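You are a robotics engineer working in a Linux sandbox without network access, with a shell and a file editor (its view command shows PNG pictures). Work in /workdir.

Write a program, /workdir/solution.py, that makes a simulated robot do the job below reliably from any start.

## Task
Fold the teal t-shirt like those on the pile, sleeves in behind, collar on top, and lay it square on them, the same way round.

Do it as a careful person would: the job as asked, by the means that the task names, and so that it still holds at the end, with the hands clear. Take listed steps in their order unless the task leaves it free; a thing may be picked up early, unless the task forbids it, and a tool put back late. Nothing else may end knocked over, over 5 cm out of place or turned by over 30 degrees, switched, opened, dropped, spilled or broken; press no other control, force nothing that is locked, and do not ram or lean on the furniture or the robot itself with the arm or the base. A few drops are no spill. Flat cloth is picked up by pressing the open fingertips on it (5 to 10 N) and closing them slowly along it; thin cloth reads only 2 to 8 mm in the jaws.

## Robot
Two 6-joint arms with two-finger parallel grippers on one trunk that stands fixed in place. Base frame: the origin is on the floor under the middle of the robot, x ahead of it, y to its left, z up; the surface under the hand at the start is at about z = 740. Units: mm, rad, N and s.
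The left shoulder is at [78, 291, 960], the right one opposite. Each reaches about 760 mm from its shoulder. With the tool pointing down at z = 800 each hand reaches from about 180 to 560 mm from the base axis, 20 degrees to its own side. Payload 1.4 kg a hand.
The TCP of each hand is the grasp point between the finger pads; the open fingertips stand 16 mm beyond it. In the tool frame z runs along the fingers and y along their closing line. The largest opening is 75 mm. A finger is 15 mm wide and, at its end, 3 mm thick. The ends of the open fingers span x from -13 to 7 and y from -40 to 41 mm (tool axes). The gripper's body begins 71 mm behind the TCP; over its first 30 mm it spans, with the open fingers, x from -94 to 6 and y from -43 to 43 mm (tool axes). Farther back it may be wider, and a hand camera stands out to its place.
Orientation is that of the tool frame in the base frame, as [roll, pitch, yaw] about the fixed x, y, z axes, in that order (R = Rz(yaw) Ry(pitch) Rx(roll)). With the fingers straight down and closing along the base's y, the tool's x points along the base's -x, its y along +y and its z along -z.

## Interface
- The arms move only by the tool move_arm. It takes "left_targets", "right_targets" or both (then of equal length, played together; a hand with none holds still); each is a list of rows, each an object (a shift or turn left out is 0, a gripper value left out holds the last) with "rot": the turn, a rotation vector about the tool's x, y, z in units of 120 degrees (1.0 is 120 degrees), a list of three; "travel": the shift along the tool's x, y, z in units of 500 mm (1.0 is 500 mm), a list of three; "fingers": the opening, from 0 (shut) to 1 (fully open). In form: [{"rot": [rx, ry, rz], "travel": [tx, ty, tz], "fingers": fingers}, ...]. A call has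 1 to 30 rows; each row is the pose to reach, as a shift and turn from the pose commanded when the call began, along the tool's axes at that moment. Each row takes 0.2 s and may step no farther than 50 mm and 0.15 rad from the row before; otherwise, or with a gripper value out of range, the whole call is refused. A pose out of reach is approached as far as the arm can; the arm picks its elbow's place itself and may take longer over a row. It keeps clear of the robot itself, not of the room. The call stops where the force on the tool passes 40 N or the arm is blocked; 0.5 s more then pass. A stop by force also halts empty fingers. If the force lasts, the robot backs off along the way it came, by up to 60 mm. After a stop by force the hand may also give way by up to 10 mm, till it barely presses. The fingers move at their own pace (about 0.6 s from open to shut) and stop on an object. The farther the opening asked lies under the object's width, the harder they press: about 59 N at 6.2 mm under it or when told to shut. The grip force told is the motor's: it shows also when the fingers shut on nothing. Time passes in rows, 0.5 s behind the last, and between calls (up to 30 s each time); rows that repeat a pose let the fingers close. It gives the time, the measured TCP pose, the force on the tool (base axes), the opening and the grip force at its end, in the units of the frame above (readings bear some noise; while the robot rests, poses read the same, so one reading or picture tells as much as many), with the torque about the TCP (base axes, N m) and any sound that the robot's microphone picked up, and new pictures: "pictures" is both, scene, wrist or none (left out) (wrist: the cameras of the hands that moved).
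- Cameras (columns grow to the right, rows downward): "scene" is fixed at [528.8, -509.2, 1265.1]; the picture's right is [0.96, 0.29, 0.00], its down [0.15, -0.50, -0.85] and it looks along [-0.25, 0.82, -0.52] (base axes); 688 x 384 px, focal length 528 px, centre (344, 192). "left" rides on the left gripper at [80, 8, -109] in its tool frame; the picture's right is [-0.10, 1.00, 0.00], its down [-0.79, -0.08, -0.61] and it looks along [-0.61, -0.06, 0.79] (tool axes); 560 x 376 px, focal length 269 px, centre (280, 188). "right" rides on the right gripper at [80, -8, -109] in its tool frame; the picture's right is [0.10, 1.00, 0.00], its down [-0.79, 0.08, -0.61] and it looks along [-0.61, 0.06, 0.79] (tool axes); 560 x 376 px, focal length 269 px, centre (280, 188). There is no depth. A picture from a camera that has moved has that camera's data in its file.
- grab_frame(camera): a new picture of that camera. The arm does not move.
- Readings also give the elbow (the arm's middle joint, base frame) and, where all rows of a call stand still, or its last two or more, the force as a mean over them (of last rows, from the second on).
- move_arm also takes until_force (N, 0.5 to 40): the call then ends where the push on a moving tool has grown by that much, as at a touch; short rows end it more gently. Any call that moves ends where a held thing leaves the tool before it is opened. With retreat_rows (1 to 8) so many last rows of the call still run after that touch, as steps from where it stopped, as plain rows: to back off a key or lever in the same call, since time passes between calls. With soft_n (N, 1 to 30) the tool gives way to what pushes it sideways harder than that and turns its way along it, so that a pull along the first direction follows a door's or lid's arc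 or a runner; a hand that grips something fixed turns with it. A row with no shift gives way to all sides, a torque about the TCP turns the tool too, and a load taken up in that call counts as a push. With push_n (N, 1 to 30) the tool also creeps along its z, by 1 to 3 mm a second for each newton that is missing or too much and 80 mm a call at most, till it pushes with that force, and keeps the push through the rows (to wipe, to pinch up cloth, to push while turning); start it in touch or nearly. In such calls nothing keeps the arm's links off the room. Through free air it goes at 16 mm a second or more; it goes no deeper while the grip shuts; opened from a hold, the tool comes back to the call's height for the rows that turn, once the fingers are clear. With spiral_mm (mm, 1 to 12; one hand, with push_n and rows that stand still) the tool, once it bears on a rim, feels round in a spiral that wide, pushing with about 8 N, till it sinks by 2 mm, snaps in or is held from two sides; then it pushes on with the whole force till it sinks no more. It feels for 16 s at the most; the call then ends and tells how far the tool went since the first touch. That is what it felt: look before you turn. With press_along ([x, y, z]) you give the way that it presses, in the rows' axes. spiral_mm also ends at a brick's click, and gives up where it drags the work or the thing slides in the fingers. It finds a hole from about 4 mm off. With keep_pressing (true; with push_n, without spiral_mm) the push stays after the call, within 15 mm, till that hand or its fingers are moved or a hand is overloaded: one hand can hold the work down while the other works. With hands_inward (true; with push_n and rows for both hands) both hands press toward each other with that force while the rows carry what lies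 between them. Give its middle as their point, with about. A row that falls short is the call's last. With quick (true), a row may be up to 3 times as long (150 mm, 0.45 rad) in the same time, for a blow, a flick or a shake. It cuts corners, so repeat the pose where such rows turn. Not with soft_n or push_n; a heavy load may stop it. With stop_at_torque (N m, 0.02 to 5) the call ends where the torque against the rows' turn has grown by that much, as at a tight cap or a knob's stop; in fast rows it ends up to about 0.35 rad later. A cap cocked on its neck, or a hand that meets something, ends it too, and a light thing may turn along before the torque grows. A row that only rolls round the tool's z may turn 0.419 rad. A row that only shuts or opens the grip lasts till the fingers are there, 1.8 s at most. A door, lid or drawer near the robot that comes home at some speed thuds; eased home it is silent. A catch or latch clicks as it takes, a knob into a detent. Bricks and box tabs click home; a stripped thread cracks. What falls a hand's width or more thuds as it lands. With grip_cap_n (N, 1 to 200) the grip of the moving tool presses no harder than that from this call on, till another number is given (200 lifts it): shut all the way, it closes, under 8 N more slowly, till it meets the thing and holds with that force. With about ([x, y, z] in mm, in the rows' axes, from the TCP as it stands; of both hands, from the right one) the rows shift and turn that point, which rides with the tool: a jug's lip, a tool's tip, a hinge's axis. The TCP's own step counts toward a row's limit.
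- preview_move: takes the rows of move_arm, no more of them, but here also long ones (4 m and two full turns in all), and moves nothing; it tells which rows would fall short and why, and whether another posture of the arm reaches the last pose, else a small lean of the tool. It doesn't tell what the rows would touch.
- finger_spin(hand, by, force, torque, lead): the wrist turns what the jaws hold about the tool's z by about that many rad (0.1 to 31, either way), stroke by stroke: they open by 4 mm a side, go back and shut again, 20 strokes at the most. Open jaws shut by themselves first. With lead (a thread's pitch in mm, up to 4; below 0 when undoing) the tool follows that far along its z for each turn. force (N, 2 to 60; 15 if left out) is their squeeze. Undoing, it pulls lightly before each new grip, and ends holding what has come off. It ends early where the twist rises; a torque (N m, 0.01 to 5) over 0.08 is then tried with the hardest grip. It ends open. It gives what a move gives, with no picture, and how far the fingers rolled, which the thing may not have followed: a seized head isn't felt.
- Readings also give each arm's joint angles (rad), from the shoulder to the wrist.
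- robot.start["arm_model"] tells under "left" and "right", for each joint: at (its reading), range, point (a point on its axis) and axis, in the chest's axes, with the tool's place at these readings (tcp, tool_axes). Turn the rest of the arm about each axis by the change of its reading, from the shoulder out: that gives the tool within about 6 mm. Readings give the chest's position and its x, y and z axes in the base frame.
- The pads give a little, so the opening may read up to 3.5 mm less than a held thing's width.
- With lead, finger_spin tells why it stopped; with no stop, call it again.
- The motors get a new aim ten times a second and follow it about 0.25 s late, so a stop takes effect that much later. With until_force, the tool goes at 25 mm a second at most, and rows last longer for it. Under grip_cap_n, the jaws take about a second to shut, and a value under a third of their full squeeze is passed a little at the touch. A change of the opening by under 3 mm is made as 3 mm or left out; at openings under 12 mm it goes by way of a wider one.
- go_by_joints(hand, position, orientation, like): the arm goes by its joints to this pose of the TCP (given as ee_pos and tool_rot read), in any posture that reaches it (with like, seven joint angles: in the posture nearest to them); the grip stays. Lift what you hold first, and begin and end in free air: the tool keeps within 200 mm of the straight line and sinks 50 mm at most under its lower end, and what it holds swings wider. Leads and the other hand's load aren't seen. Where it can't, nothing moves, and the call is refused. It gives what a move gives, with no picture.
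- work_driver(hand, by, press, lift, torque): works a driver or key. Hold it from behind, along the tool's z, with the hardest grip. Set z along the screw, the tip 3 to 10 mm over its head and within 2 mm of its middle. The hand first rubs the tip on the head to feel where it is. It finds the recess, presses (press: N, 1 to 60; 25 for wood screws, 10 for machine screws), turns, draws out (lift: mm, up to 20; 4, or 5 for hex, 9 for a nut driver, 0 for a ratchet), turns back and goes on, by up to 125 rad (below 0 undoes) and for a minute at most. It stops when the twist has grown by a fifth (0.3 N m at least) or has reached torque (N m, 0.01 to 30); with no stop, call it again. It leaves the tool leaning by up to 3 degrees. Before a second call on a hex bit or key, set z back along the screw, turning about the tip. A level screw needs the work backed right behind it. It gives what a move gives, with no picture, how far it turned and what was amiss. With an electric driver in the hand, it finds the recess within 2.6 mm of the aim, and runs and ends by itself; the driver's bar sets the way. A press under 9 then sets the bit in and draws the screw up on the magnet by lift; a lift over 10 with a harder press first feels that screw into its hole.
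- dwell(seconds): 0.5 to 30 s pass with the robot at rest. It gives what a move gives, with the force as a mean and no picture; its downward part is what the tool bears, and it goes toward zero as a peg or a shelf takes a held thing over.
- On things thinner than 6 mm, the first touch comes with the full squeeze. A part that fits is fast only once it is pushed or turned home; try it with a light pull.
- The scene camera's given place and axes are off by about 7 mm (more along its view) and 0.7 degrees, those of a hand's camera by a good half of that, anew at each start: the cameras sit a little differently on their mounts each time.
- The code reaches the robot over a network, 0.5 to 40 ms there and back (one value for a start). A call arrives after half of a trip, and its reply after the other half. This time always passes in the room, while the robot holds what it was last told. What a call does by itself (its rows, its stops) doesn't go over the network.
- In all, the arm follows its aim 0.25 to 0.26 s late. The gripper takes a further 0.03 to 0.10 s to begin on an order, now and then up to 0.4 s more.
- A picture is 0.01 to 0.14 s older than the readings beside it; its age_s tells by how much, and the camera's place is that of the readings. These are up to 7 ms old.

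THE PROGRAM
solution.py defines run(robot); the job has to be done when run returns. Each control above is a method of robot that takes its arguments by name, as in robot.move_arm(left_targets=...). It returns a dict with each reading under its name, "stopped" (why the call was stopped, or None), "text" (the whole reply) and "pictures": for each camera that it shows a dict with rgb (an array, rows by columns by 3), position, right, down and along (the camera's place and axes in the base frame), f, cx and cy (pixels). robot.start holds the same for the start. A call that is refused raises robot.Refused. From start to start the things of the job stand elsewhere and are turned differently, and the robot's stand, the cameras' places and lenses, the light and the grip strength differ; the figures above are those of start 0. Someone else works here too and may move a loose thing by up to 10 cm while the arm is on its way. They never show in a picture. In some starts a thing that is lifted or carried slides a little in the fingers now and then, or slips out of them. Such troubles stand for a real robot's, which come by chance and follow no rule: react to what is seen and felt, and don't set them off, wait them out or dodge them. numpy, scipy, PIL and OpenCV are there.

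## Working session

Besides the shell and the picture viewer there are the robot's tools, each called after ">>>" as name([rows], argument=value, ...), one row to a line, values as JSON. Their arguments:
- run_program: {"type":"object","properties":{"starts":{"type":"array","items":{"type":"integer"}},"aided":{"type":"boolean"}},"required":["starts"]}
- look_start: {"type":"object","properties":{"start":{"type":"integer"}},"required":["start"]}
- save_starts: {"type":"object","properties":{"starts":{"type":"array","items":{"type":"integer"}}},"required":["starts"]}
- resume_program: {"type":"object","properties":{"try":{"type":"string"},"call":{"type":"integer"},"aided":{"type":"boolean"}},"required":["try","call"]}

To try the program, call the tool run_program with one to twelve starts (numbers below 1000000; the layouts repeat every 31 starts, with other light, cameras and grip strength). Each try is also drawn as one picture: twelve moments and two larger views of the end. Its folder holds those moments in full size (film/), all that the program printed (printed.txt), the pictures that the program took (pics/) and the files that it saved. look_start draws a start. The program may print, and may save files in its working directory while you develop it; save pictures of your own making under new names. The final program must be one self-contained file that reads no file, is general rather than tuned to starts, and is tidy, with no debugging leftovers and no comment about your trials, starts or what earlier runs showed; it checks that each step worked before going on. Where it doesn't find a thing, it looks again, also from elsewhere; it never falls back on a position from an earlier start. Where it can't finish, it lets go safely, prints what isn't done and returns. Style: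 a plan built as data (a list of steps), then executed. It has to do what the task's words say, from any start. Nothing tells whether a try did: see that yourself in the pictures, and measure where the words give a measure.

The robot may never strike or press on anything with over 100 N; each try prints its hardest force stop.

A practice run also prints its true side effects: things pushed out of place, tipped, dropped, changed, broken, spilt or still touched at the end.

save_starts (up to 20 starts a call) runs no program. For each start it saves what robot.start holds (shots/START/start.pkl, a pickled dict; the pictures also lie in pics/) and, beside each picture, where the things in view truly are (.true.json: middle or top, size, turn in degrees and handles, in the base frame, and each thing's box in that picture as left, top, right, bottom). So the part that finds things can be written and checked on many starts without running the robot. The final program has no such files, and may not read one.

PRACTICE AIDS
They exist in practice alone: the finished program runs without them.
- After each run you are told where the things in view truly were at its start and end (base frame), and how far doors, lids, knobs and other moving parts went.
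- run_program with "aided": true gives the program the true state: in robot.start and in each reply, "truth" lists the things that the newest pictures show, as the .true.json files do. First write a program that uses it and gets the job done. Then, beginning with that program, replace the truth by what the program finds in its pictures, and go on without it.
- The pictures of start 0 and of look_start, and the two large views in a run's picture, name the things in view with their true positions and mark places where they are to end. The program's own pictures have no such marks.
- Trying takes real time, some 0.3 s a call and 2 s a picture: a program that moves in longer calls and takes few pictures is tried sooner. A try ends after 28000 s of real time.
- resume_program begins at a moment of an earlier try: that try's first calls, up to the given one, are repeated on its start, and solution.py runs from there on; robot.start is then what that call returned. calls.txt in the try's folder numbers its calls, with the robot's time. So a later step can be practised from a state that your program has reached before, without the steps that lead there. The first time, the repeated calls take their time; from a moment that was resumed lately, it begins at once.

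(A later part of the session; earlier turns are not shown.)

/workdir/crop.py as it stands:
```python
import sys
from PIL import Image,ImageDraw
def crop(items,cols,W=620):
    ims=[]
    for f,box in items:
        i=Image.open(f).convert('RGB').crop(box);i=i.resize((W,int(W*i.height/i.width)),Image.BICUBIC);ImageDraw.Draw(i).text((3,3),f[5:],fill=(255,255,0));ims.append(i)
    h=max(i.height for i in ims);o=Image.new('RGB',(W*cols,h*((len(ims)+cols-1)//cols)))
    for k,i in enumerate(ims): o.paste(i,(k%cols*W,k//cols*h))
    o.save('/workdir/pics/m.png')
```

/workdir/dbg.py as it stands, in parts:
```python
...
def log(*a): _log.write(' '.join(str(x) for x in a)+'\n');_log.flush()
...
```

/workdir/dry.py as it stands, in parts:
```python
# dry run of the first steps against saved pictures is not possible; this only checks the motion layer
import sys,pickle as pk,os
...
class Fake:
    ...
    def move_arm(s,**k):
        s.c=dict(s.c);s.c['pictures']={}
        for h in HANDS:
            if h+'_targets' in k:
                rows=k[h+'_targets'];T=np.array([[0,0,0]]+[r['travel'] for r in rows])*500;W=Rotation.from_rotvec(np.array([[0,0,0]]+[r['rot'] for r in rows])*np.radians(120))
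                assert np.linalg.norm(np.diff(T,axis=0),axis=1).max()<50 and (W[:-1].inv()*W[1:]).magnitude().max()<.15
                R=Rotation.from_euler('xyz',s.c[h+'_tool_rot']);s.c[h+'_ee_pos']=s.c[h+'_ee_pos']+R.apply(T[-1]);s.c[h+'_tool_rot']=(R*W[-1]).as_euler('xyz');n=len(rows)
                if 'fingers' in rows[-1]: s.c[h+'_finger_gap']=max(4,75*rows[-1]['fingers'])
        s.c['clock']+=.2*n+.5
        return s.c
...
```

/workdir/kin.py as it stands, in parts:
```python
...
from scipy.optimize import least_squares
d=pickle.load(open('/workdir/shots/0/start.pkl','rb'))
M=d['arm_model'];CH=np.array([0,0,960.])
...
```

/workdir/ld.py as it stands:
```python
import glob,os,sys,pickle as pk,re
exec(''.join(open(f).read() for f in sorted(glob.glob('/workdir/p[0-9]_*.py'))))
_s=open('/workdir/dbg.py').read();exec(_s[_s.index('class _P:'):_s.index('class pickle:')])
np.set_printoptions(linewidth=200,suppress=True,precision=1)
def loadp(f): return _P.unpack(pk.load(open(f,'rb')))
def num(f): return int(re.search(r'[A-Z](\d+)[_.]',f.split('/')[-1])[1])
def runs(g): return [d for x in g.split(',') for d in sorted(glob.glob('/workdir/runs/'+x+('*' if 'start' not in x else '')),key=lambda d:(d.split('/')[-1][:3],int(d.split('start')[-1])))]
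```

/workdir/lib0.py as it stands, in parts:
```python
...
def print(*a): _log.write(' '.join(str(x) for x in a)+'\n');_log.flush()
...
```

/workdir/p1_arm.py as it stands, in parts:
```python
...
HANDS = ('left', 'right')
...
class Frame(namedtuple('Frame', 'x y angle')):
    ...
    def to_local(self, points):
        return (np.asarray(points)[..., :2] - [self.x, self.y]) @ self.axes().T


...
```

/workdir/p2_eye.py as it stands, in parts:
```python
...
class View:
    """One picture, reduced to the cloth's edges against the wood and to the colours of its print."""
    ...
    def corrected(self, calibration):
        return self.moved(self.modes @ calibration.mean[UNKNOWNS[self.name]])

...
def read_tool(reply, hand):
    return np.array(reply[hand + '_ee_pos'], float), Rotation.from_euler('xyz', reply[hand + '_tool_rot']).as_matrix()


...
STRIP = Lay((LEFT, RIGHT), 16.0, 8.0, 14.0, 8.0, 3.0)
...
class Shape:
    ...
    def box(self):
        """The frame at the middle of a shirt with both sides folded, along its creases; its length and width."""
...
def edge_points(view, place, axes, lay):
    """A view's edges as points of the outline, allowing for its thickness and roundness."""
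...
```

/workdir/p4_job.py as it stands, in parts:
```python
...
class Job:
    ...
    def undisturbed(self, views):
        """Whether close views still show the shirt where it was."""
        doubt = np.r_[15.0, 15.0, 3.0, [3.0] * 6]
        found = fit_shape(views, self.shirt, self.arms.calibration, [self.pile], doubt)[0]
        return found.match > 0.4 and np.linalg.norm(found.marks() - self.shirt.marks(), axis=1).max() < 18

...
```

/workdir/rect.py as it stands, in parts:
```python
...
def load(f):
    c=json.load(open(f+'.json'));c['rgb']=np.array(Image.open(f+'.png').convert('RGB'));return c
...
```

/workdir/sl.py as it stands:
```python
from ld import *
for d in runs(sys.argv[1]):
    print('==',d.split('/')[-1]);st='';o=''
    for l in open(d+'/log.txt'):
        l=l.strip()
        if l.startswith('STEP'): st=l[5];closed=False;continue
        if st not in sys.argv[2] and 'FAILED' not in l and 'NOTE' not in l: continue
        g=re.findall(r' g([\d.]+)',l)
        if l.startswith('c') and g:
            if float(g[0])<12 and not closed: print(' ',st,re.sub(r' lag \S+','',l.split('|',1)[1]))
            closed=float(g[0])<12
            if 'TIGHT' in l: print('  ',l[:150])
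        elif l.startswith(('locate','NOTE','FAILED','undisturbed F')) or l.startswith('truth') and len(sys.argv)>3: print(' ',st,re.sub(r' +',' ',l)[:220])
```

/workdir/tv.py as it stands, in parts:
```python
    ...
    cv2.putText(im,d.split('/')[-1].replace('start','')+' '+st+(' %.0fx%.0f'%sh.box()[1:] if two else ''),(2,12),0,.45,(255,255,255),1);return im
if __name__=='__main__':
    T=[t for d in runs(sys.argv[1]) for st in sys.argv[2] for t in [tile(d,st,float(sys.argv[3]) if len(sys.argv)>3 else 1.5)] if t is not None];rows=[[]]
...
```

```bash
cd /workdir && python3 sl.py 048 DEFG | grep -vE "locate" | sed -E 's/right hand out of reach, approached as far as the arm can/R oor/; s/left hand out of reach, approached as far as the arm can/L oor/' | cut -c1-150 | head -90; grep -A22 "STEP F" runs/048_start12/log.txt | cut -c1-200; grep -A14 "STEP F" runs/048_start11/log.txt | cut -c1-250
```

```text
== 048_start0
  D  r 642,-29,745,13,37,0 F-2,-0,6 g2.4 | l 271,-100,745,24,-23,-1 F3,0,8 g1.8
  D NOTE 19 ["R oor: row 1 (row 1: the arm can't take that pose from this posture; short by 0.0 mm and 0.07 rad)"]
  D  r 649,-26,746,15,40,1 F-2,-1,5 g3.0 | l 276,-97,745,26,-23,-1 F-0,1,10 g2.1
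  E  l 629,55,745,-6,42,-1 F-6,2,5 g4.2 | r 255,65,743,-6,-12,2 F-2,-2,8 g3.6
  F  l 439,76,744,-87,37,-0 F-5,4,13 g0.0 | r 442,-73,746,91,37,1 F-3,-2,11 g5.1
  F NOTE 51 ["R oor: row 1 (row 1: the arm can't take that pose from this posture; short by 0.0 mm and 0.052 rad)"]
  F  l 441,73,744,-85,37,-0 F-2,4,13 g0.0 | r 453,-76,744,92,36,0 F-4,-4,12 g2.4
  F  l 443,61,744,-83,38,-0 F-4,3,14 g1.8 | r 459,-64,745,95,38,1 F-4,-2,10 g4.8
  F NOTE 80 ['stopped in row 6 (left hand): the held thing left the tool; the commanded pose is now the measured one']
  F FAILED the fingers get no hold on the cloth
== 048_start2
  D  r 648,-153,748,-6,36,1 F-1,0,7 g3.4 | l 272,-123,743,-6,-11,-2 F-1,4,8 g3.4
  E  l 626,-21,746,-1,43,-1 F-3,1,5 g3.4 | r 253,-7,743,-1,-11,1 F1,-2,12 g3.6
  F  l 442,-9,744,-91,37,0 F-3,4,10 g0.0 | r 445,-151,747,89,38,-2 F-3,0,11 g4.5
  F NOTE 43 ['stopped in row 4 (left hand): the held thing left the tool; the commanded pose is now the measured one']
  F NOTE 53 ['stopped in row 5 (left hand): the held thing left the tool; the commanded pose is now the measured one']
  F NOTE 62 ['stopped in row 3 (right hand): the force on the tool passed its limit at 40 N (the readings are from after the stop); the commanded pose
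  F  l 450,-12,744,-90,37,0 F-3,4,13 g0.0 | r 450,-160,745,88,37,-0 F-5,-4,14 g4.5
  F FAILED the fingers get no hold on the cloth
== 048_start4
  D  l 635,-10,747,5,47,-1 F-7,3,5 g2.6 | r 262,-43,743,7,-9,1 F1,-1,15 g4.6
  E  r 630,-56,748,1,37,0 F-4,-2,6 g2.4 | l 253,-67,741,1,-11,-1 F1,2,10 g4.2
  F  l 432,75,744,-88,38,-0 F-4,2,10 g1.8 | r 437,-62,747,91,38,0 F-4,-1,11 g4.6
  F NOTE 34 ["R oor: row 1 (row 1: the arm can't take that pose from this posture; short by 0.0 mm and 0.07 rad)"]
  F  l 442,78,744,-90,38,0 F-3,2,11 g4.8 | r 445,-61,747,90,39,0 F-4,-2,11 g4.2
  G undisturbed False 0.80 [-30.2 5.1]
  G undisturbed False 0.79 [-29.6 5.2]
  G undisturbed False 0.80 [-28.9 5.3]
  G undisturbed False 0.79 [-28.6 4.8]
  G FAILED the hands can't be set down on the cloth
== 048_start8
  D  r 617,47,748,14,43,1 F1,1,6 g2.5 | l 245,-33,743,19,-19,-1 F2,2,12 g4.3
  E  l 624,62,745,3,34,-1 F2,-3,5 g3.1 | r 244,65,742,2,-16,1 F1,-1,8 g3.2
  F  l 441,59,745,-90,39,1 F-3,2,10 g4.9 | r 442,-72,745,90,38,-1 F-0,-1,11 g5.2
  G undisturbed False 0.84 [-22.8 1.6]
  G undisturbed False 0.85 [-21. 1.4]
  G  r 392,-80,744,-2,-0,14 F-1,1,8 g8.5
  G  r 348,-364,871,27,-1,20 F1,-1,-1 g7.4
== 048_start9
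  D  l 622,-39,745,-2,43,-1 F2,-2,6 g2.6 | r 248,-26,741,-1,-10,0 F0,-1,13 g5.0
  E  r 621,-68,744,-2,35,0 F0,0,6 g2.6 | l 245,-64,740,-2,-15,-1 F1,1,8 g4.6
  F  l 438,72,743,-91,38,0 F-5,2,10 g5.3 | r 431,-67,744,88,38,0 F-3,-2,11 g4.3
  G  r 383,-61,745,-4,-1,15 F-1,0,9 g7.3
  G  r 441,-441,841,30,3,14 F-3,1,-2 g6.9
== 048_start11
  D  r 615,-41,746,5,37,0 F-3,-2,8 g3.6 | l 240,-75,743,6,-15,-1 F3,-0,9 g4.5
  E  l 616,63,743,2,32,-0 F-2,-1,7 g4.0 | r 243,60,743,2,-17,1 F-2,-4,10 g4.2
  F undisturbed False 0.94 [19.9 2.3]
  F undisturbed False 0.94 [21.9 3. ]
  F undisturbed False 0.95 [23.4 2.5]
  F undisturbed False 0.94 [23.2 1.6]
  F FAILED the hands can't be set down on the cloth
== 048_start12
  D  l 636,198,743,-1,23,0 F-6,2,9 g4.4 | r 266,222,745,-41,-28,1 F-2,-3,6 g3.2
  E  r 632,77,747,19,48,1 F-3,-2,5 g2.4 | l 252,68,743,2,-14,-0 F0,2,14 g4.0
  E NOTE 32 ["R oor: row 1 (row 1: the arm can't take that pose from this posture; short by 0.0 mm and 0.07 rad)"]
  F  l 440,205,745,-87,38,-1 F-4,2,14 g1.2 | r 449,84,745,92,37,0 F-2,-2,8 g0.8
  F NOTE 50 ['stopped in row 6 (left hand): the held thing left the tool; the commanded pose is now the measured one']
  F NOTE 60 ['stopped in row 7 (left hand): the force on the tool passed its limit at 40 N (the readings are from after the stop); the commanded pose 
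  F  l 452,216,746,-87,37,-1 F1,1,0 g0.0 | r 453,90,747,91,38,1 F0,1,1 g1.6
  F  l 449,209,745,-88,39,-2 F-3,3,17 g4.4 | r 459,83,744,91,37,0 F-4,-6,12 g0.0
  F FAILED the fingers get no hold on the cloth
== 048_start13
  D  l 596,185,742,23,21,-1 F-0,0,8 g3.5 | r 251,50,745,23,-14,1 F4,2,10 g3.2
  E  r 630,67,748,17,45,1 F-4,-2,6 g2.7 | l 251,43,742,4,-13,-0 F0,2,13 g4.3
  F NOTE 40 ['stopped in row 5 (right hand): the held thing left the tool; the commanded pose is now the measured one']
  F NOTE 49 ['stopped in row 3 (right hand): the force on the tool passed its limit at 40 N (the readings are from after the stop); the commanded pose
  F NOTE 55 ['stopped in row 3 (right hand): the force on the tool passed its limit at 40 N (the readings are from after the stop); the commanded pose
  F  l 444,202,742,-86,37,-0 F-3,4,14 g4.6 | r 450,54,746,92,37,0 F-0,-4,11 g0.0
  F  l 443,203,742,-86,37,-0 F-5,3,16 g5.1 | r 451,56,745,92,36,0 F-3,-5,11 g0.0
  F  l 443,204,742,-86,37,-0 F-2,4,16 g2.4 | r 452,55,745,92,37,0 F-5,-6,13 g0.0
  F FAILED the fingers get no hold on the cloth
== 048_start16
  D  l 574,113,742,32,21,-1 F-5,1,8 g4.6 | r 257,-71,742,32,-9,1 F-0,-0,14 g4.6
  E  r 634,-8,746,3,40,1 F-3,-1,6 g2.3 | l 258,-25,741,4,-15,-1 F2,0,10 g3.8
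  F  l 437,122,743,-87,38,0 F-1,2,11 g4.6 | r 443,-15,746,93,37,-1 F-4,-2,10 g4.6
  G  r 368,-15,745,7,-1,13 F-1,-1,9 g8.0
  G  r 416,-476,851,-19,-2,20 F2,-2,-2 g7.2
== 048_start18
  D  l 590,166,744,16,21,-0 F-3,2,8 g3.9 | r 233,73,746,16,-24,1 F2,2,9 g4.2
  E  r 630,40,746,4,42,1 F-4,-2,5 g2.5 | l 254,22,743,2,-10,-0 F0,3,14 g4.2
  F NOTE 40 ['stopped in row 4 (left hand): the held thing left the tool; the commanded pose is now the measured one']
  F undisturbed False 0.89 [-36.2 -4.5]
  F NOTE 54 ['stopped in row 5 (right hand): the held thing left the tool; the commanded pose is now the measured one']
  F NOTE 63 ['stopped in row 3 (left hand): the force on the tool passed its limit at 40 N (the readings are from after the stop); the commanded pose 
  F NOTE 70 ['stopped in row 6 (left hand): the held thing left the tool; the commanded pose is now the measured one']
  F  l 441,176,746,-86,37,-1 F1,1,0 g11.8 | r 454,32,747,92,36,0 F0,0,1 g13.7
  F NOTE 80 ['stopped in row 5 (left hand): the held thing left the tool; the commanded pose is now the measured one']
  F FAILED the fingers get no hold on the cloth
STEP F fold the lower half behind
   c36 t95   | l 438,212,830,-87,35,-1 lag -3,1,-10,0,-0,-1 F4,0,-0 g40.8 | r 443,56,831,92,35,0 lag -4,-20,-9,0,0,0 F-7,-5,-0 g40.8
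   c37 t96 [F0]  | l 440,212,781,-87,35,-0 lag -1,1,-2,0,0,-0 F-0,-0,2 g40.8 | r 447,60,781,92,36,-0 lag 1,-16,-3,0,1,-0 F0,1,1 g40.8
  undisturbed True 0.90 [-1.2 -4.9]
   c38 t97   | l 442,211,762,-88,35,0 lag -0,2,-2,1,0,0 F-0,0,1 g40.8 | r 443,74,756,92,34,0 lag -2,-19,-8,0,0,-0 F-2,-2,1 g40.8
   c39 t98   | l 443,209,745,-87,36,-0 lag 1,0,19,1,1,-0 F-5,4,15 g41.2 | r 451,82,746,92,36,-1 lag 2,-12,13,0,1,-1 F-2,-2,6 g41.2
   c40 t101 [F1]  | l 440,205,745,-87,38,-1 lag -1,-4,19,2,3,-1 F-4,2,14 g1.2 | r 449,84,745,92,37,0 lag -0,-11,12,0,2,-0 F-2,-2,8 g0.8
   c41 t102   | l 457,205,747,-87,38,3 lag 16,-4,21,1,3,3 F-2,1,12 g41.2 | r 448,84,747,92,37,0 lag -1,-10,14,0,3,0 F-2,-2,0 g40.8
   c42 t103   | l 457,205,747,-87,38,3 lag 16,-4,21,1,3,3 F-2,1,12 g41.2 | r 448,84,747,92,37,0 lag -1,-10,14,0,3,0 F-1,-2,-0 g40.8
   c43 t104   | l 442,218,748,-88,37,0 lag 2,-9,-2,0,3,0 F2,-1,-1 g41.2 | r 449,71,747,93,37,-0 lag -1,-6,-11,1,2,-0 F6,5,-1 g40.8
   c44 t105   | l 435,224,830,-88,36,-2 lag -6,-2,-11,0,1,-1 F2,-0,-1 g41.2 | r 443,60,826,92,35,1 lag -7,-18,-22,0,-0,1 F-0,-0,-2 g40.8
   c45 t107 [F2]  | l 367,302,1019,-60,19,-1 lag -1,-1,-10,0,-0,-1 F2,-1,-0 g75.2 | r 367,-30,1012,60,19,1 lag -1,-20,-17,0,-1,1 F-1,-2,-3 g74.8
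  locate 3 [235.9 158.7  -1.5  14.3  74.2  70.1   9.5 107.7  53.2] m0.78 box [464.7 148.7   1.9 434.8 152.6]
   c46 t110   | l 445,217,831,-88,35,-1 lag -4,2,-9,0,-0,-1 F6,1,-0 g40.8 | r 450,59,829,92,35,0 lag -3,-22,-11,0,-0,0 F-6,-4,-0 g40.8
   c47 t111 [F3]  | l 448,216,784,-88,35,0 lag 0,1,0,0,0,0 F0,0,1 g40.8 | r 452,63,778,92,35,-0 lag -1,-18,-6,0,0,-0 F3,2,1 g40.8
  undisturbed True 0.93 [ 4.6 -7.2]
   c48 t112   | l 447,216,760,-88,35,-0 lag -2,1,-1,1,-0,0 F-2,1,2 g40.8 | r 450,79,759,92,35,0 lag -4,-20,-9,0,0,-0 F-3,-2,1 g40.8
   c49 t113   | l 448,216,744,-88,36,-1 lag -2,2,21,1,1,-1 F-8,4,15 g40.8 | r 453,81,744,91,35,1 lag -3,-19,13,-0,0,1 F-7,-7,10 g40.4
  NOTE 50 ['stopped in row 6 (left hand): the held thing left the tool; the commanded pose is now the measured one']
   c50 t116 [F4]  | l 449,216,746,-87,37,-1 lag 0,0,0,0,0,0 F-2,0,2 g15.2 | r 456,82,746,91,36,1 lag 0,0,0,0,0,0 F4,3,2 g15.2
   c51 t117   | l 437,215,747,-87,37,-4 lag -12,-1,1,0,0,-3 F-0,2,5 g40.8 | r 456,83,747,91,36,1 lag 0,1,0,0,0,-0 F0,0,1 g40.8
   c52 t118   | l 437,215,747,-87,37,-4 lag -12,-1,1,-0,0,-3 F-0,2,4 g40.8 | r 456,83,747,91,36,1 lag 0,1,0,0,0,-0 F2,0,1 g40.8
   c53 t119   | l 443,231,762,-87,37,-1 lag -5,-4,-7,-0,0,-0 F-4,-0,0 g41.2 | r 457,66,761,90,35,1 lag 0,2,-9,-0,-0,-0 F4,3,-1 g40.8
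STEP F fold the lower half behind
   c29 t82   | l 428,76,841,-88,35,-0 lag -5,2,1,-0,0,-0 F-4,1,0 g40.9 | r 436,-78,842,92,35,0 lag -3,-0,2,0,0,0 F-4,-2,-0 g41.6
   c30 t83 [F0]  | l 434,72,791,-88,36,1 lag 1,-2,7,-0,1,1 F4,-1,2 g40.9 | r 441,-76,790,92,36,-0 lag 2,2,7,-0,1,-0 F-1,0,1 g41.6
  undisturbed False 0.94 [19.9  2.3]
   c31 t84   | l 431,185,862,-88,34,-1 lag -2,1,-7,0,-1,-1 F3,0,-2 g40.9 | r 438,-189,863,92,35,1 lag -0,-1,-7,-0,-0,1 F2,0,-2 g41.6
   c32 t86 [F1]  | l 361,158,1026,-60,19,-0 lag 1,1,-3,-0,0,-0 F-1,1,-3 g74.9 | r 361,-156,1024,60,19,0 lag 1,-1,-5,0,-0,0 F0,0,-2 g74.6
  locate 3 [225.3  -8.2   2.3  -0.9  87.3  78.1   3.   91.   82.2] m0.87 box [448.7  -1.2   2.3 444.9 169.3]
   c33 t89   | l 428,76,840,-88,35,-0 lag -3,2,0,0,0,-0 F-5,1,0 g40.9 | r 434,-79,842,92,35,0 lag -4,-2,2,0,0,0 F-5,-2,0 g41.6
   c34 t90 [F2]  | l 435,73,790,-88,35,0 lag 3,-1,6,0,0,0 F0,0,1 g40.9 | r 438,-76,789,92,35,-0 lag 1,2,6,0,0,-0 F3,1,0 g41.6
  undisturbed False 0.94 [21.9  3. ]
   c35 t92   | l 433,184,866,-88,35,-0 lag 1,1,-3,0,-0,-0 F4,-0,-1 g40.9 | r 436,-188,866,92,35,1 lag -1,-1,-4,-0,-0,1 F2,1,-1 g41.6
   c36 t93 [F3]  | l 358,157,1026,-60,19,-0 lag 1,-0,-3,-0,0,-0 F-2,-0,-3 g74.9 | r 357,-155,1025,60,19,0 lag -1,1,-5,0,-0,0 F2,-0,0 g74.6
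  locate 3 [225.3  -6.9   2.1  -2.2  86.   78.7   3.4  92.3  81.6] m0.87 box [448.6  -1.2   2.3 445.4 169.3]
   c37 t96   | l 429,75,840,-88,35,-0 lag -2,2,0,-0,0,-0 F-7,3,0 g40.9 | r 434,-79,841,92,35,0 lag -3,-1,1,0,0,0 F-3,-2,0 g41.6
   c38 t97 [F4]  | l 434,72,789,-88,36,1 lag 3,-1,5,-0,1,1 F0,1,1 g40.9 | r 439,-75,789,93,36,-1 lag 2,3,6,0,1,-1 F0,-0,1 g41.6
```

```bash
cd /workdir && python3 -c "
from crop import crop
crop([('runs/048_start%d/F%d_%s.jpg'%(s,k,h),(130,20,430,220)) for s in (0,2,12,8,9) for h in ('left','right') for k in (0,1)],4,400)"; cp pics/m.png pics/m1.png; for s in 8 9 16; do grep -A40 "STEP G" runs/048_start$s/log.txt | grep -o "\[G[0-9]*\]" | tr '\n' ' '; ls runs/048_start$s/G*left*; done
```

```text
[G0] [G1] [G2] [G3] [G4] [G5] [G6] [G7] [G8] [G9] [G10] [G11] [G12] [G13] [G14] [G15] runs/048_start8/G10_left.jpg
runs/048_start8/G11_left.jpg
runs/048_start8/G12_left.jpg
runs/048_start8/G1_left.jpg
runs/048_start8/G3_left.jpg
runs/048_start8/G8_left.jpg
runs/048_start8/G9_left.jpg
[G0] [G1] [G2] [G3] [G4] [G5] [G6] [G7] [G8] [G9] [G10] [G11] runs/048_start9/G4_left.jpg
runs/048_start9/G5_left.jpg
runs/048_start9/G6_left.jpg
runs/048_start9/G7_left.jpg
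runs/048_start9/G8_left.jpg
[G0] [G1] [G2] [G3] [G4] [G5] [G6] [G7] [G8] [G9] [G10] [G11] runs/048_start16/G4_left.jpg
runs/048_start16/G5_left.jpg
runs/048_start16/G6_left.jpg
runs/048_start16/G7_left.jpg
runs/048_start16/G8_left.jpg
```

View /workdir/pics/m1.png

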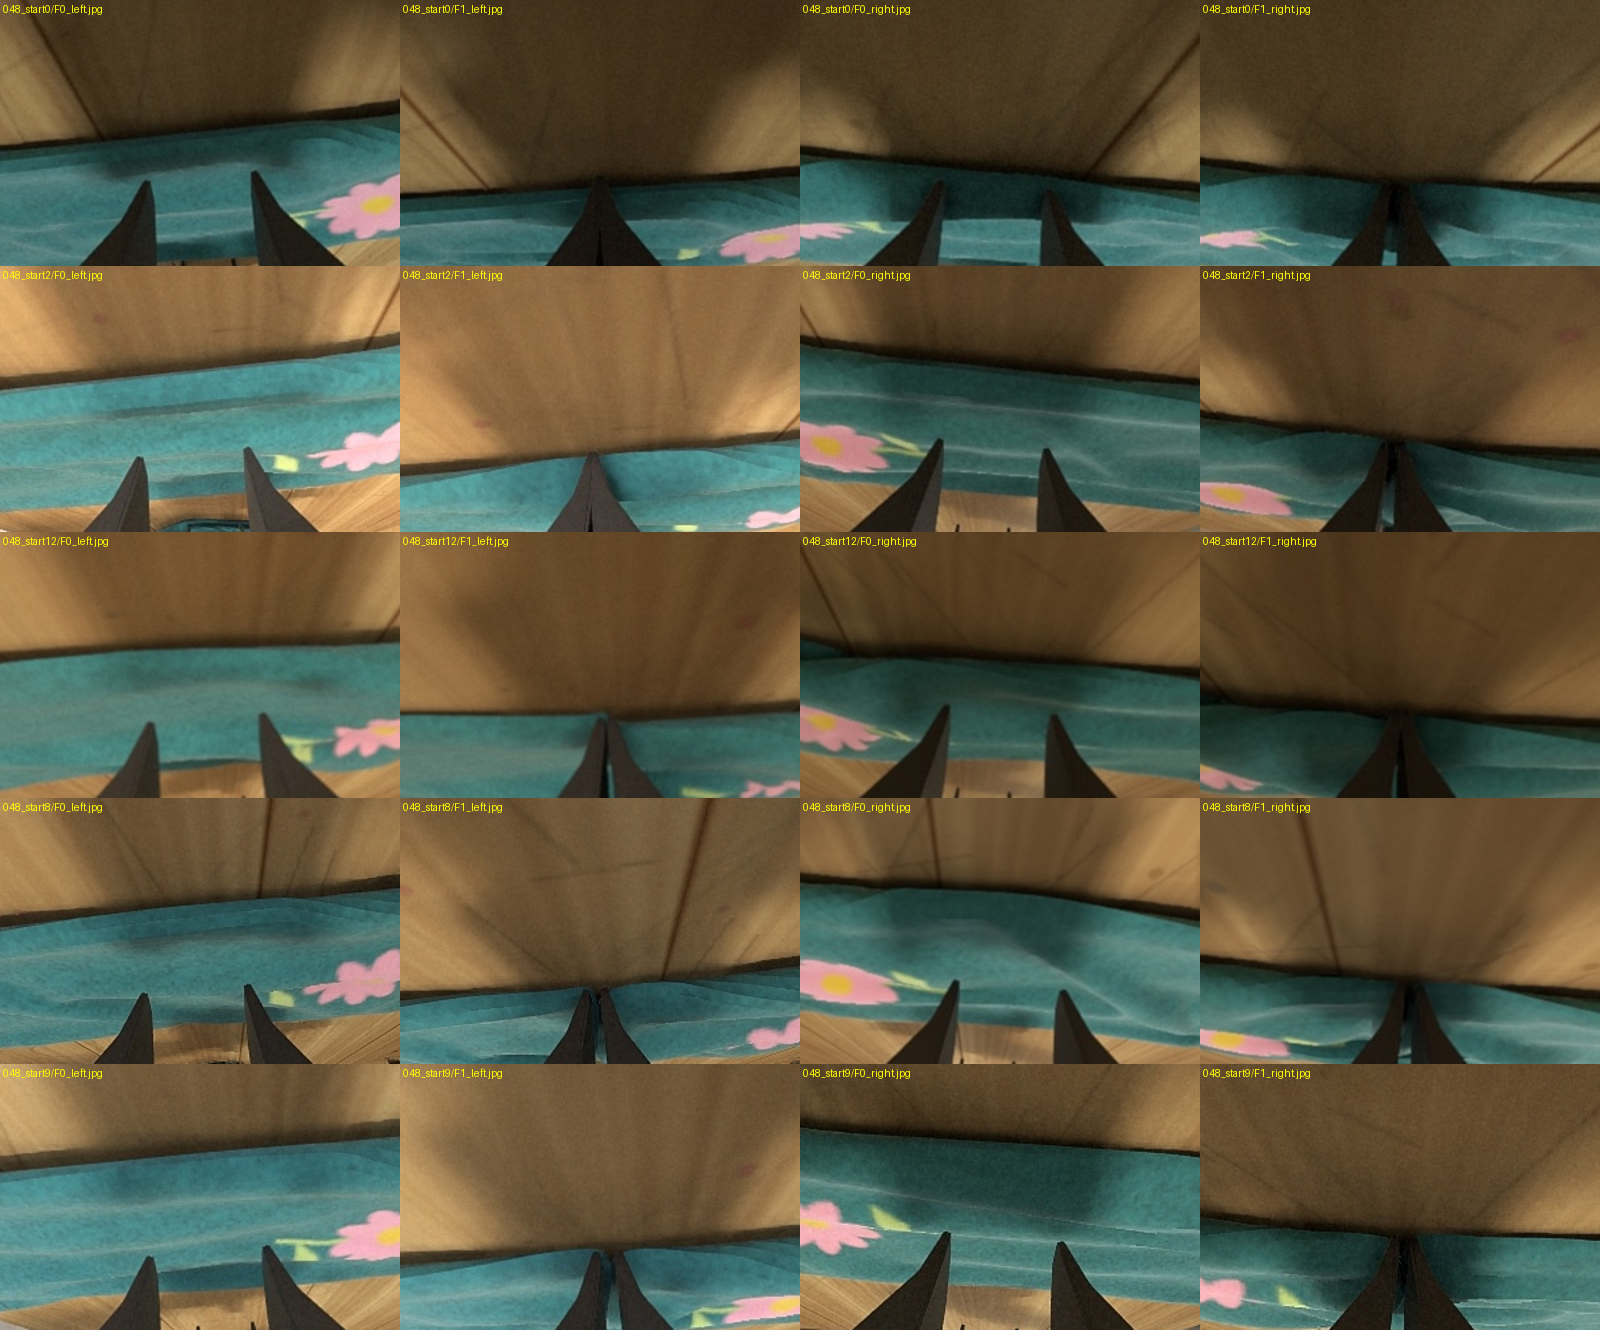

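```bash
cd /workdir && python3 -c "
from crop import crop
L=[]
for s,o in ((8,4),(9,0),(16,0)):
  L+=[('runs/048_start%d/G%d_scene.jpg'%(s,o+2),(150,60,620,384)),('runs/048_start%d/G%d_right.jpg'%(s,o+2),(0,0,560,376))]+[('runs/048_start%d/G%d_left.jpg'%(s,o+k),(130,20,430,220)) for k in (4,5,6,7,8)]+[('runs/048_start%d/G%d_right.jpg'%(s,o+11),(110,0,450,230))]
crop(L,4,420)"
```

```text
(no output)
```

View /workdir/pics/m.png

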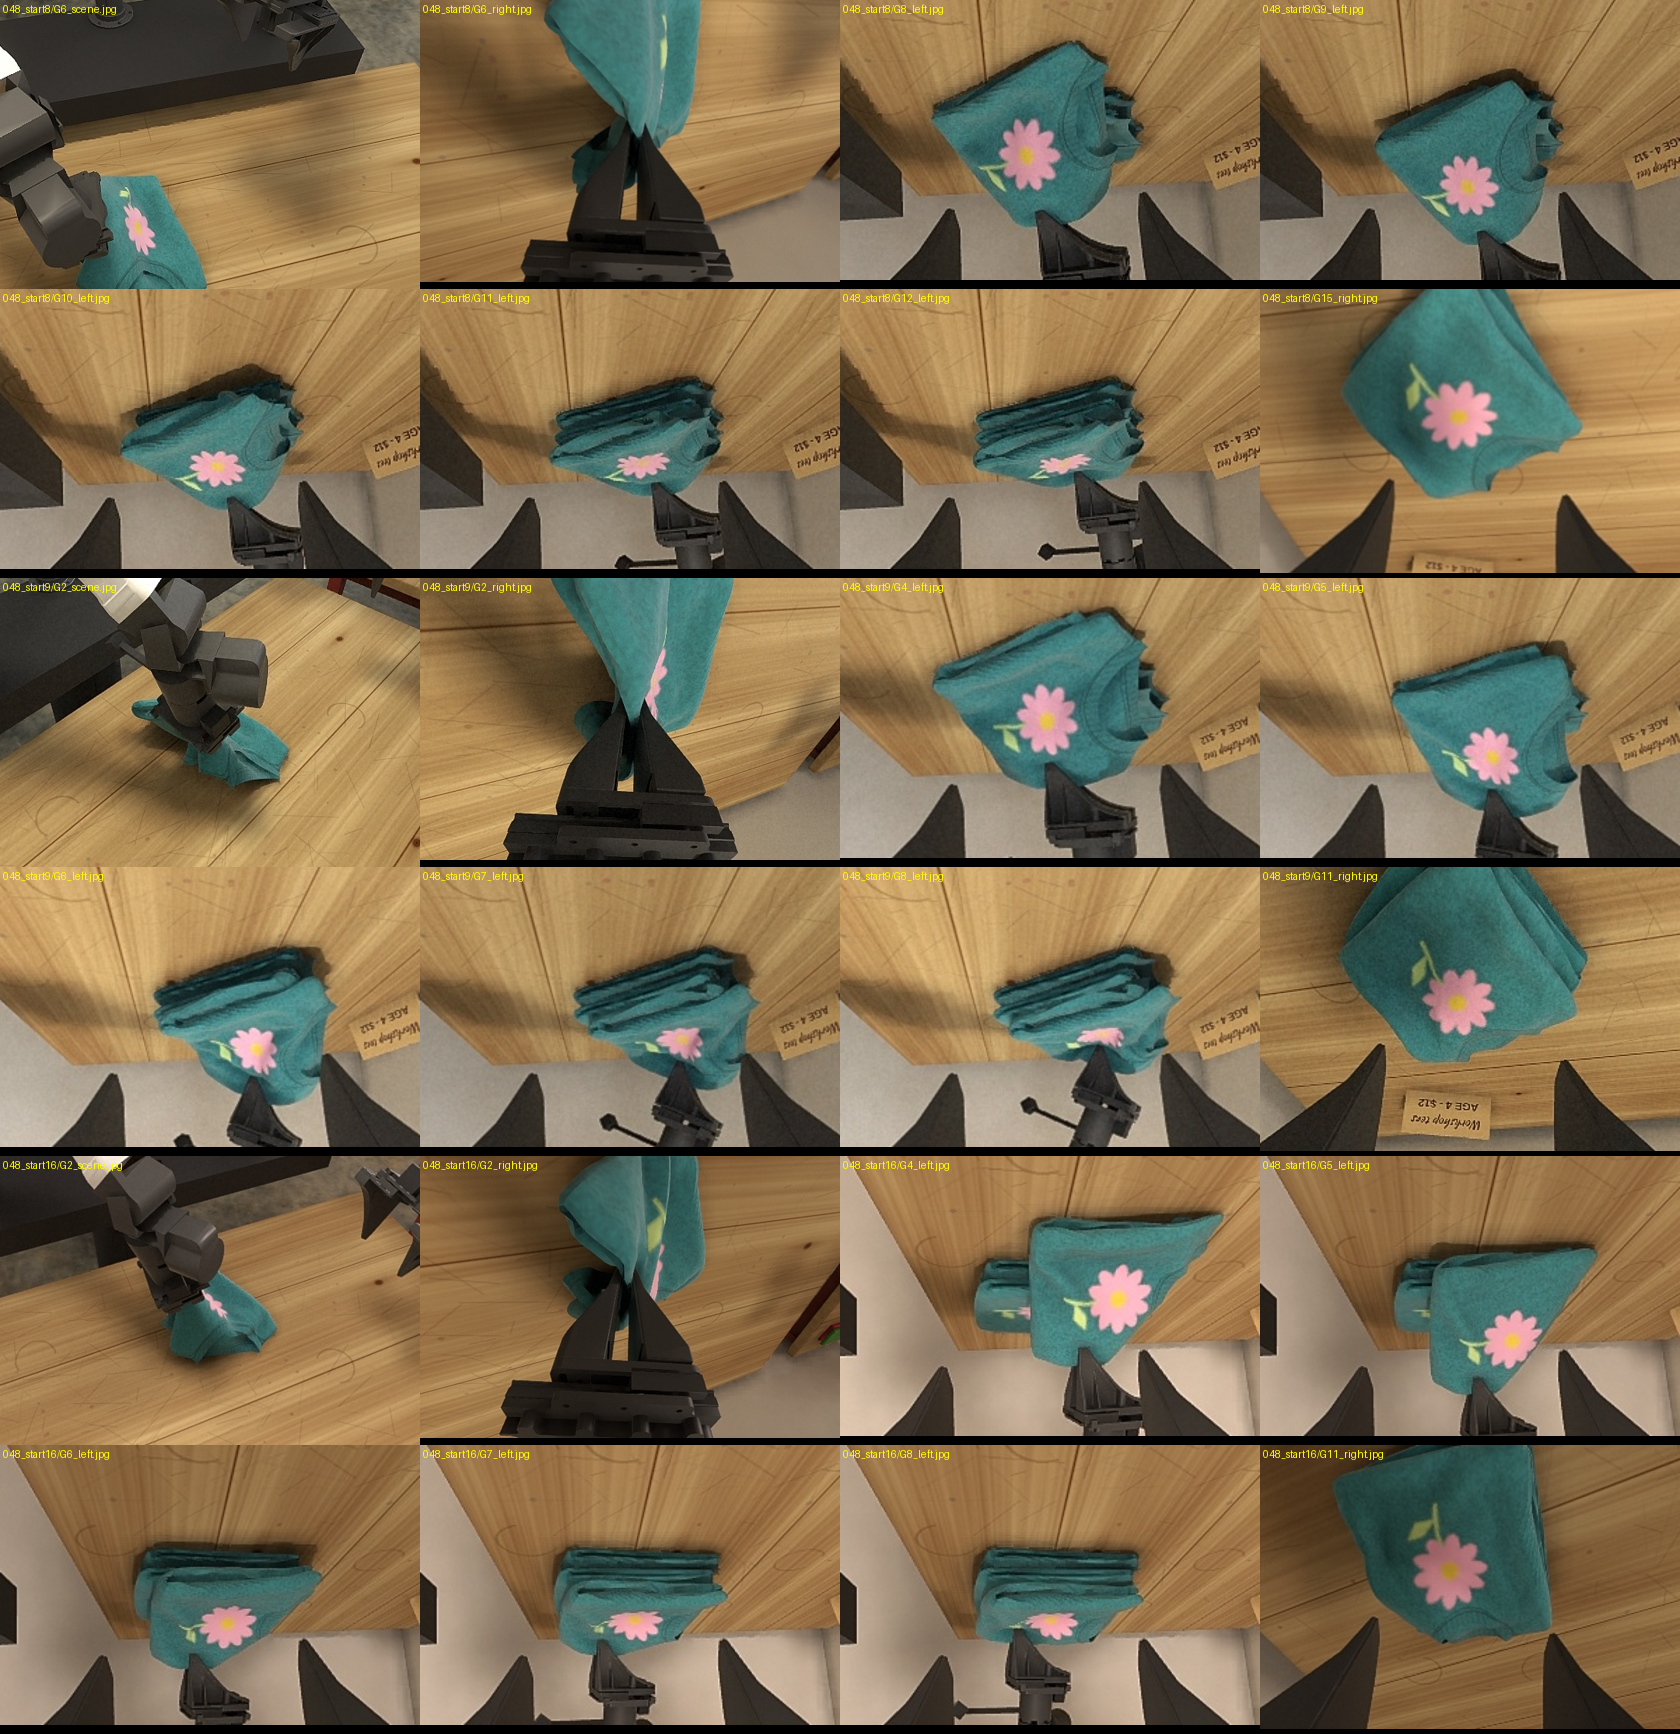

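```bash
cd /workdir
ls runs/048_start0/pics | head -5; cat runs/048_start0/pics/$(ls runs/048_start0/pics | grep -m1 "left.json"); head -40 runs/048_start0/calls.txt | tail -8 | cut -c1-200
```

```text
000_left.json
000_left.png
000_right.json
000_right.png
000_scene.json
{"position": [208.3, 175.5, 1098.6], "right": [0.0963, 0.9953, -0.006], "down": [0.7876, -0.0724, 0.6119], "along": [0.6086, -0.0636, -0.7908], "f": 268.7, "cx": 280.0, "cy": 188.0, "age_s": 0.129}33 74.3 s move_arm
34 77.0 s move_arm
35 80.5 s move_arm
36 81.7 s move_arm
37 83.1 s move_arm
38 84.5 s move_arm
39 92.2 s move_arm
40 96.2 s move_arm
```

```bash
cd /workdir && cat > cv.py <<'E'
# close views of a step, rebuilt from pics/
from ld import *
import json
def mount(h):
    s=pk.load(open('/workdir/shots/0/start.pkl','rb'));p=s['pictures'][h];t,R=read_tool(s,h)
    return (np.array(p['position'])-t)@R,R.T@np.array([p[k] for k in('right','down','along')]).T
M={h:mount(h) for h in HANDS}
_idx={}
def view(d,tag,h):
    a=cv2.imread(f'{d}/{tag}_{h}.jpg')
    if (d,h) not in _idx: _idx[d,h]={f:cv2.resize(cv2.imread(f),(28,19),interpolation=cv2.INTER_AREA).astype(float) for f in glob.glob(f'{d}/pics/*_{h}.png')}
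    b=cv2.resize(a,(28,19),interpolation=cv2.INTER_AREA);f=min(_idx[d,h],key=lambda f:abs(_idx[d,h][f]-b).mean())
    p=json.load(open(f[:-3]+'json'));p['rgb']=cv2.imread(f)[...,::-1]
    r={'pictures':{h:p}}
    if h!='scene':
        R=Rotation.from_matrix(np.array([p[k] for k in('right','down','along')]).T@M[h][1].T);r.update({h+'_ee_pos':p['position']-R.apply(M[h][0]),h+'_tool_rot':R.as_euler('xyz'),h+'_finger_gap':40})
    v=View(h,r);v.rgb=p['rgb'];v.reply=r;return v
if __name__=='__main__':
  for d in runs('047,048'):
    job=loadp(d+'/stateE.pkl')[-1];cal=job.arms.calibration;sh=job.shirt;box,L,W=sh.box();o=''
    ls=open(d+'/log.txt').read().split('STEP F')[1].split('\n')
    i=[k for k,l in enumerate(ls) if '[F1]' in l][0]
    if 'g7' in ls[i]: continue
    P=lambda l:[np.array(x.split(','),float) for x in re.findall(r'\| [lr] (\S+)',l)]
    gaps=re.findall(r' g([\d.]+)',ls[i])
    for k,(h,sd) in enumerate(zip(HANDS,(1,-1))):
        v=view(d,'F0',h);pts,fac,rays,dep=edge_points(v,*v.corrected(cal),STRIP);uv=box.to_local(pts)
        down,shut=[sd*box.to_local(P(ls[j])[k])[1] for j in (i-1,i)];u=box.to_local(P(ls[i])[k])[0]
        m=(abs(uv[:,0]-u)<35)&(abs(sd*uv[:,1]-W/2)<25)
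        e=np.median(sd*uv[m,1]) if m.sum() else np.nan
        o+=' | %s n%2d local-global %5.1f  inset down %5.1f shut %5.1f gap %s'%(h[0],m.sum(),e-W/2,e-down,e-shut,gaps[k])
    print(d[-11:],o)
E
python3 cv.py
```

```text
/047_start0  | l n41 local-global  -4.0  inset down  20.4 shut  24.5 gap 1.8 | r n41 local-global  -4.4  inset down  18.0 shut  23.0 gap 2.4
/047_start2  | l n41 local-global  -6.4  inset down  18.7 shut  23.7 gap 4.5 | r n39 local-global  -6.4  inset down  14.2 shut  18.3 gap 6.7
/047_start4  | l n43 local-global  -3.6  inset down  18.1 shut  23.0 gap 4.6 | r n39 local-global  -5.0  inset down  20.2 shut  25.4 gap 3.5
/047_start8  | l n40 local-global  -3.1  inset down  21.2 shut  26.2 gap 3.1 | r n42 local-global   0.1  inset down  22.6 shut  26.6 gap 4.5
/047_start9  | l n43 local-global  -2.7  inset down  20.3 shut  24.2 gap 4.3 | r n43 local-global  -1.4  inset down  21.0 shut  26.1 gap 3.6
047_start11  | l n43 local-global   1.0  inset down  25.5 shut  28.8 gap 4.4 | r n40 local-global  -4.3  inset down  18.0 shut  22.7 gap 3.8
047_start12  | l n42 local-global  -1.6  inset down  19.7 shut  23.0 gap 4.4 | r n41 local-global   2.2  inset down  25.8 shut  28.8 gap 4.0
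047_start16  | l n42 local-global  -2.8  inset down  19.5 shut  22.8 gap 1.9 | r n42 local-global  -2.8  inset down  20.2 shut  25.0 gap 4.6
047_start18  | l n39 local-global  -7.6  inset down  16.4 shut  20.5 gap 3.1 | r n42 local-global   4.6  inset down  27.7 shut  31.4 gap 3.4
047_start23  | l n42 local-global  -3.1  inset down  19.2 shut  21.4 gap 1.9 | r n41 local-global  -1.0  inset down  22.7 shut  26.5 gap 2.2
047_start26  | l n40 local-global  -3.1  inset down  16.3 shut  20.8 gap 3.5 | r n43 local-global  -1.9  inset down  23.3 shut  28.1 gap 3.7
/048_start0  | l n37 local-global  -5.5  inset down   2.0 shut   3.1 gap 0.0 | r n49 local-global  -3.1  inset down   9.6 shut  14.6 gap 5.1
/048_start2  | l n38 local-global  -6.2  inset down   4.3 shut   7.2 gap 0.0 | r n36 local-global  -6.9  inset down   5.4 shut  10.5 gap 4.5
/048_start4  | l n41 local-global  -1.6  inset down  12.0 shut  15.0 gap 1.8 | r n38 local-global  -4.1  inset down   9.3 shut  14.3 gap 4.6
/048_start8  | l n37 local-global  -2.7  inset down  10.9 shut  17.8 gap 4.9 | r n39 local-global   2.2  inset down  15.5 shut  20.5 gap 5.2
/048_start9  | l n41 local-global  -2.0  inset down  11.8 shut  13.8 gap 5.3 | r n41 local-global   1.3  inset down  14.9 shut  18.9 gap 4.3
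048_start12  | l n40 local-global  -0.4  inset down  10.2 shut  14.1 gap 1.2 | r n36 local-global  -1.1  inset down  13.7 shut  15.7 gap 0.8Traceback (most recent call last):
  File "/workdir/cv.py", line 28, in <module>
    down,shut=[sd*box.to_local(P(ls[j])[k])[1] for j in (i-1,i)];u=box.to_local(P(ls[i])[k])[0]
                               ~~~~~~~~^^^
IndexError: list index out of range
```

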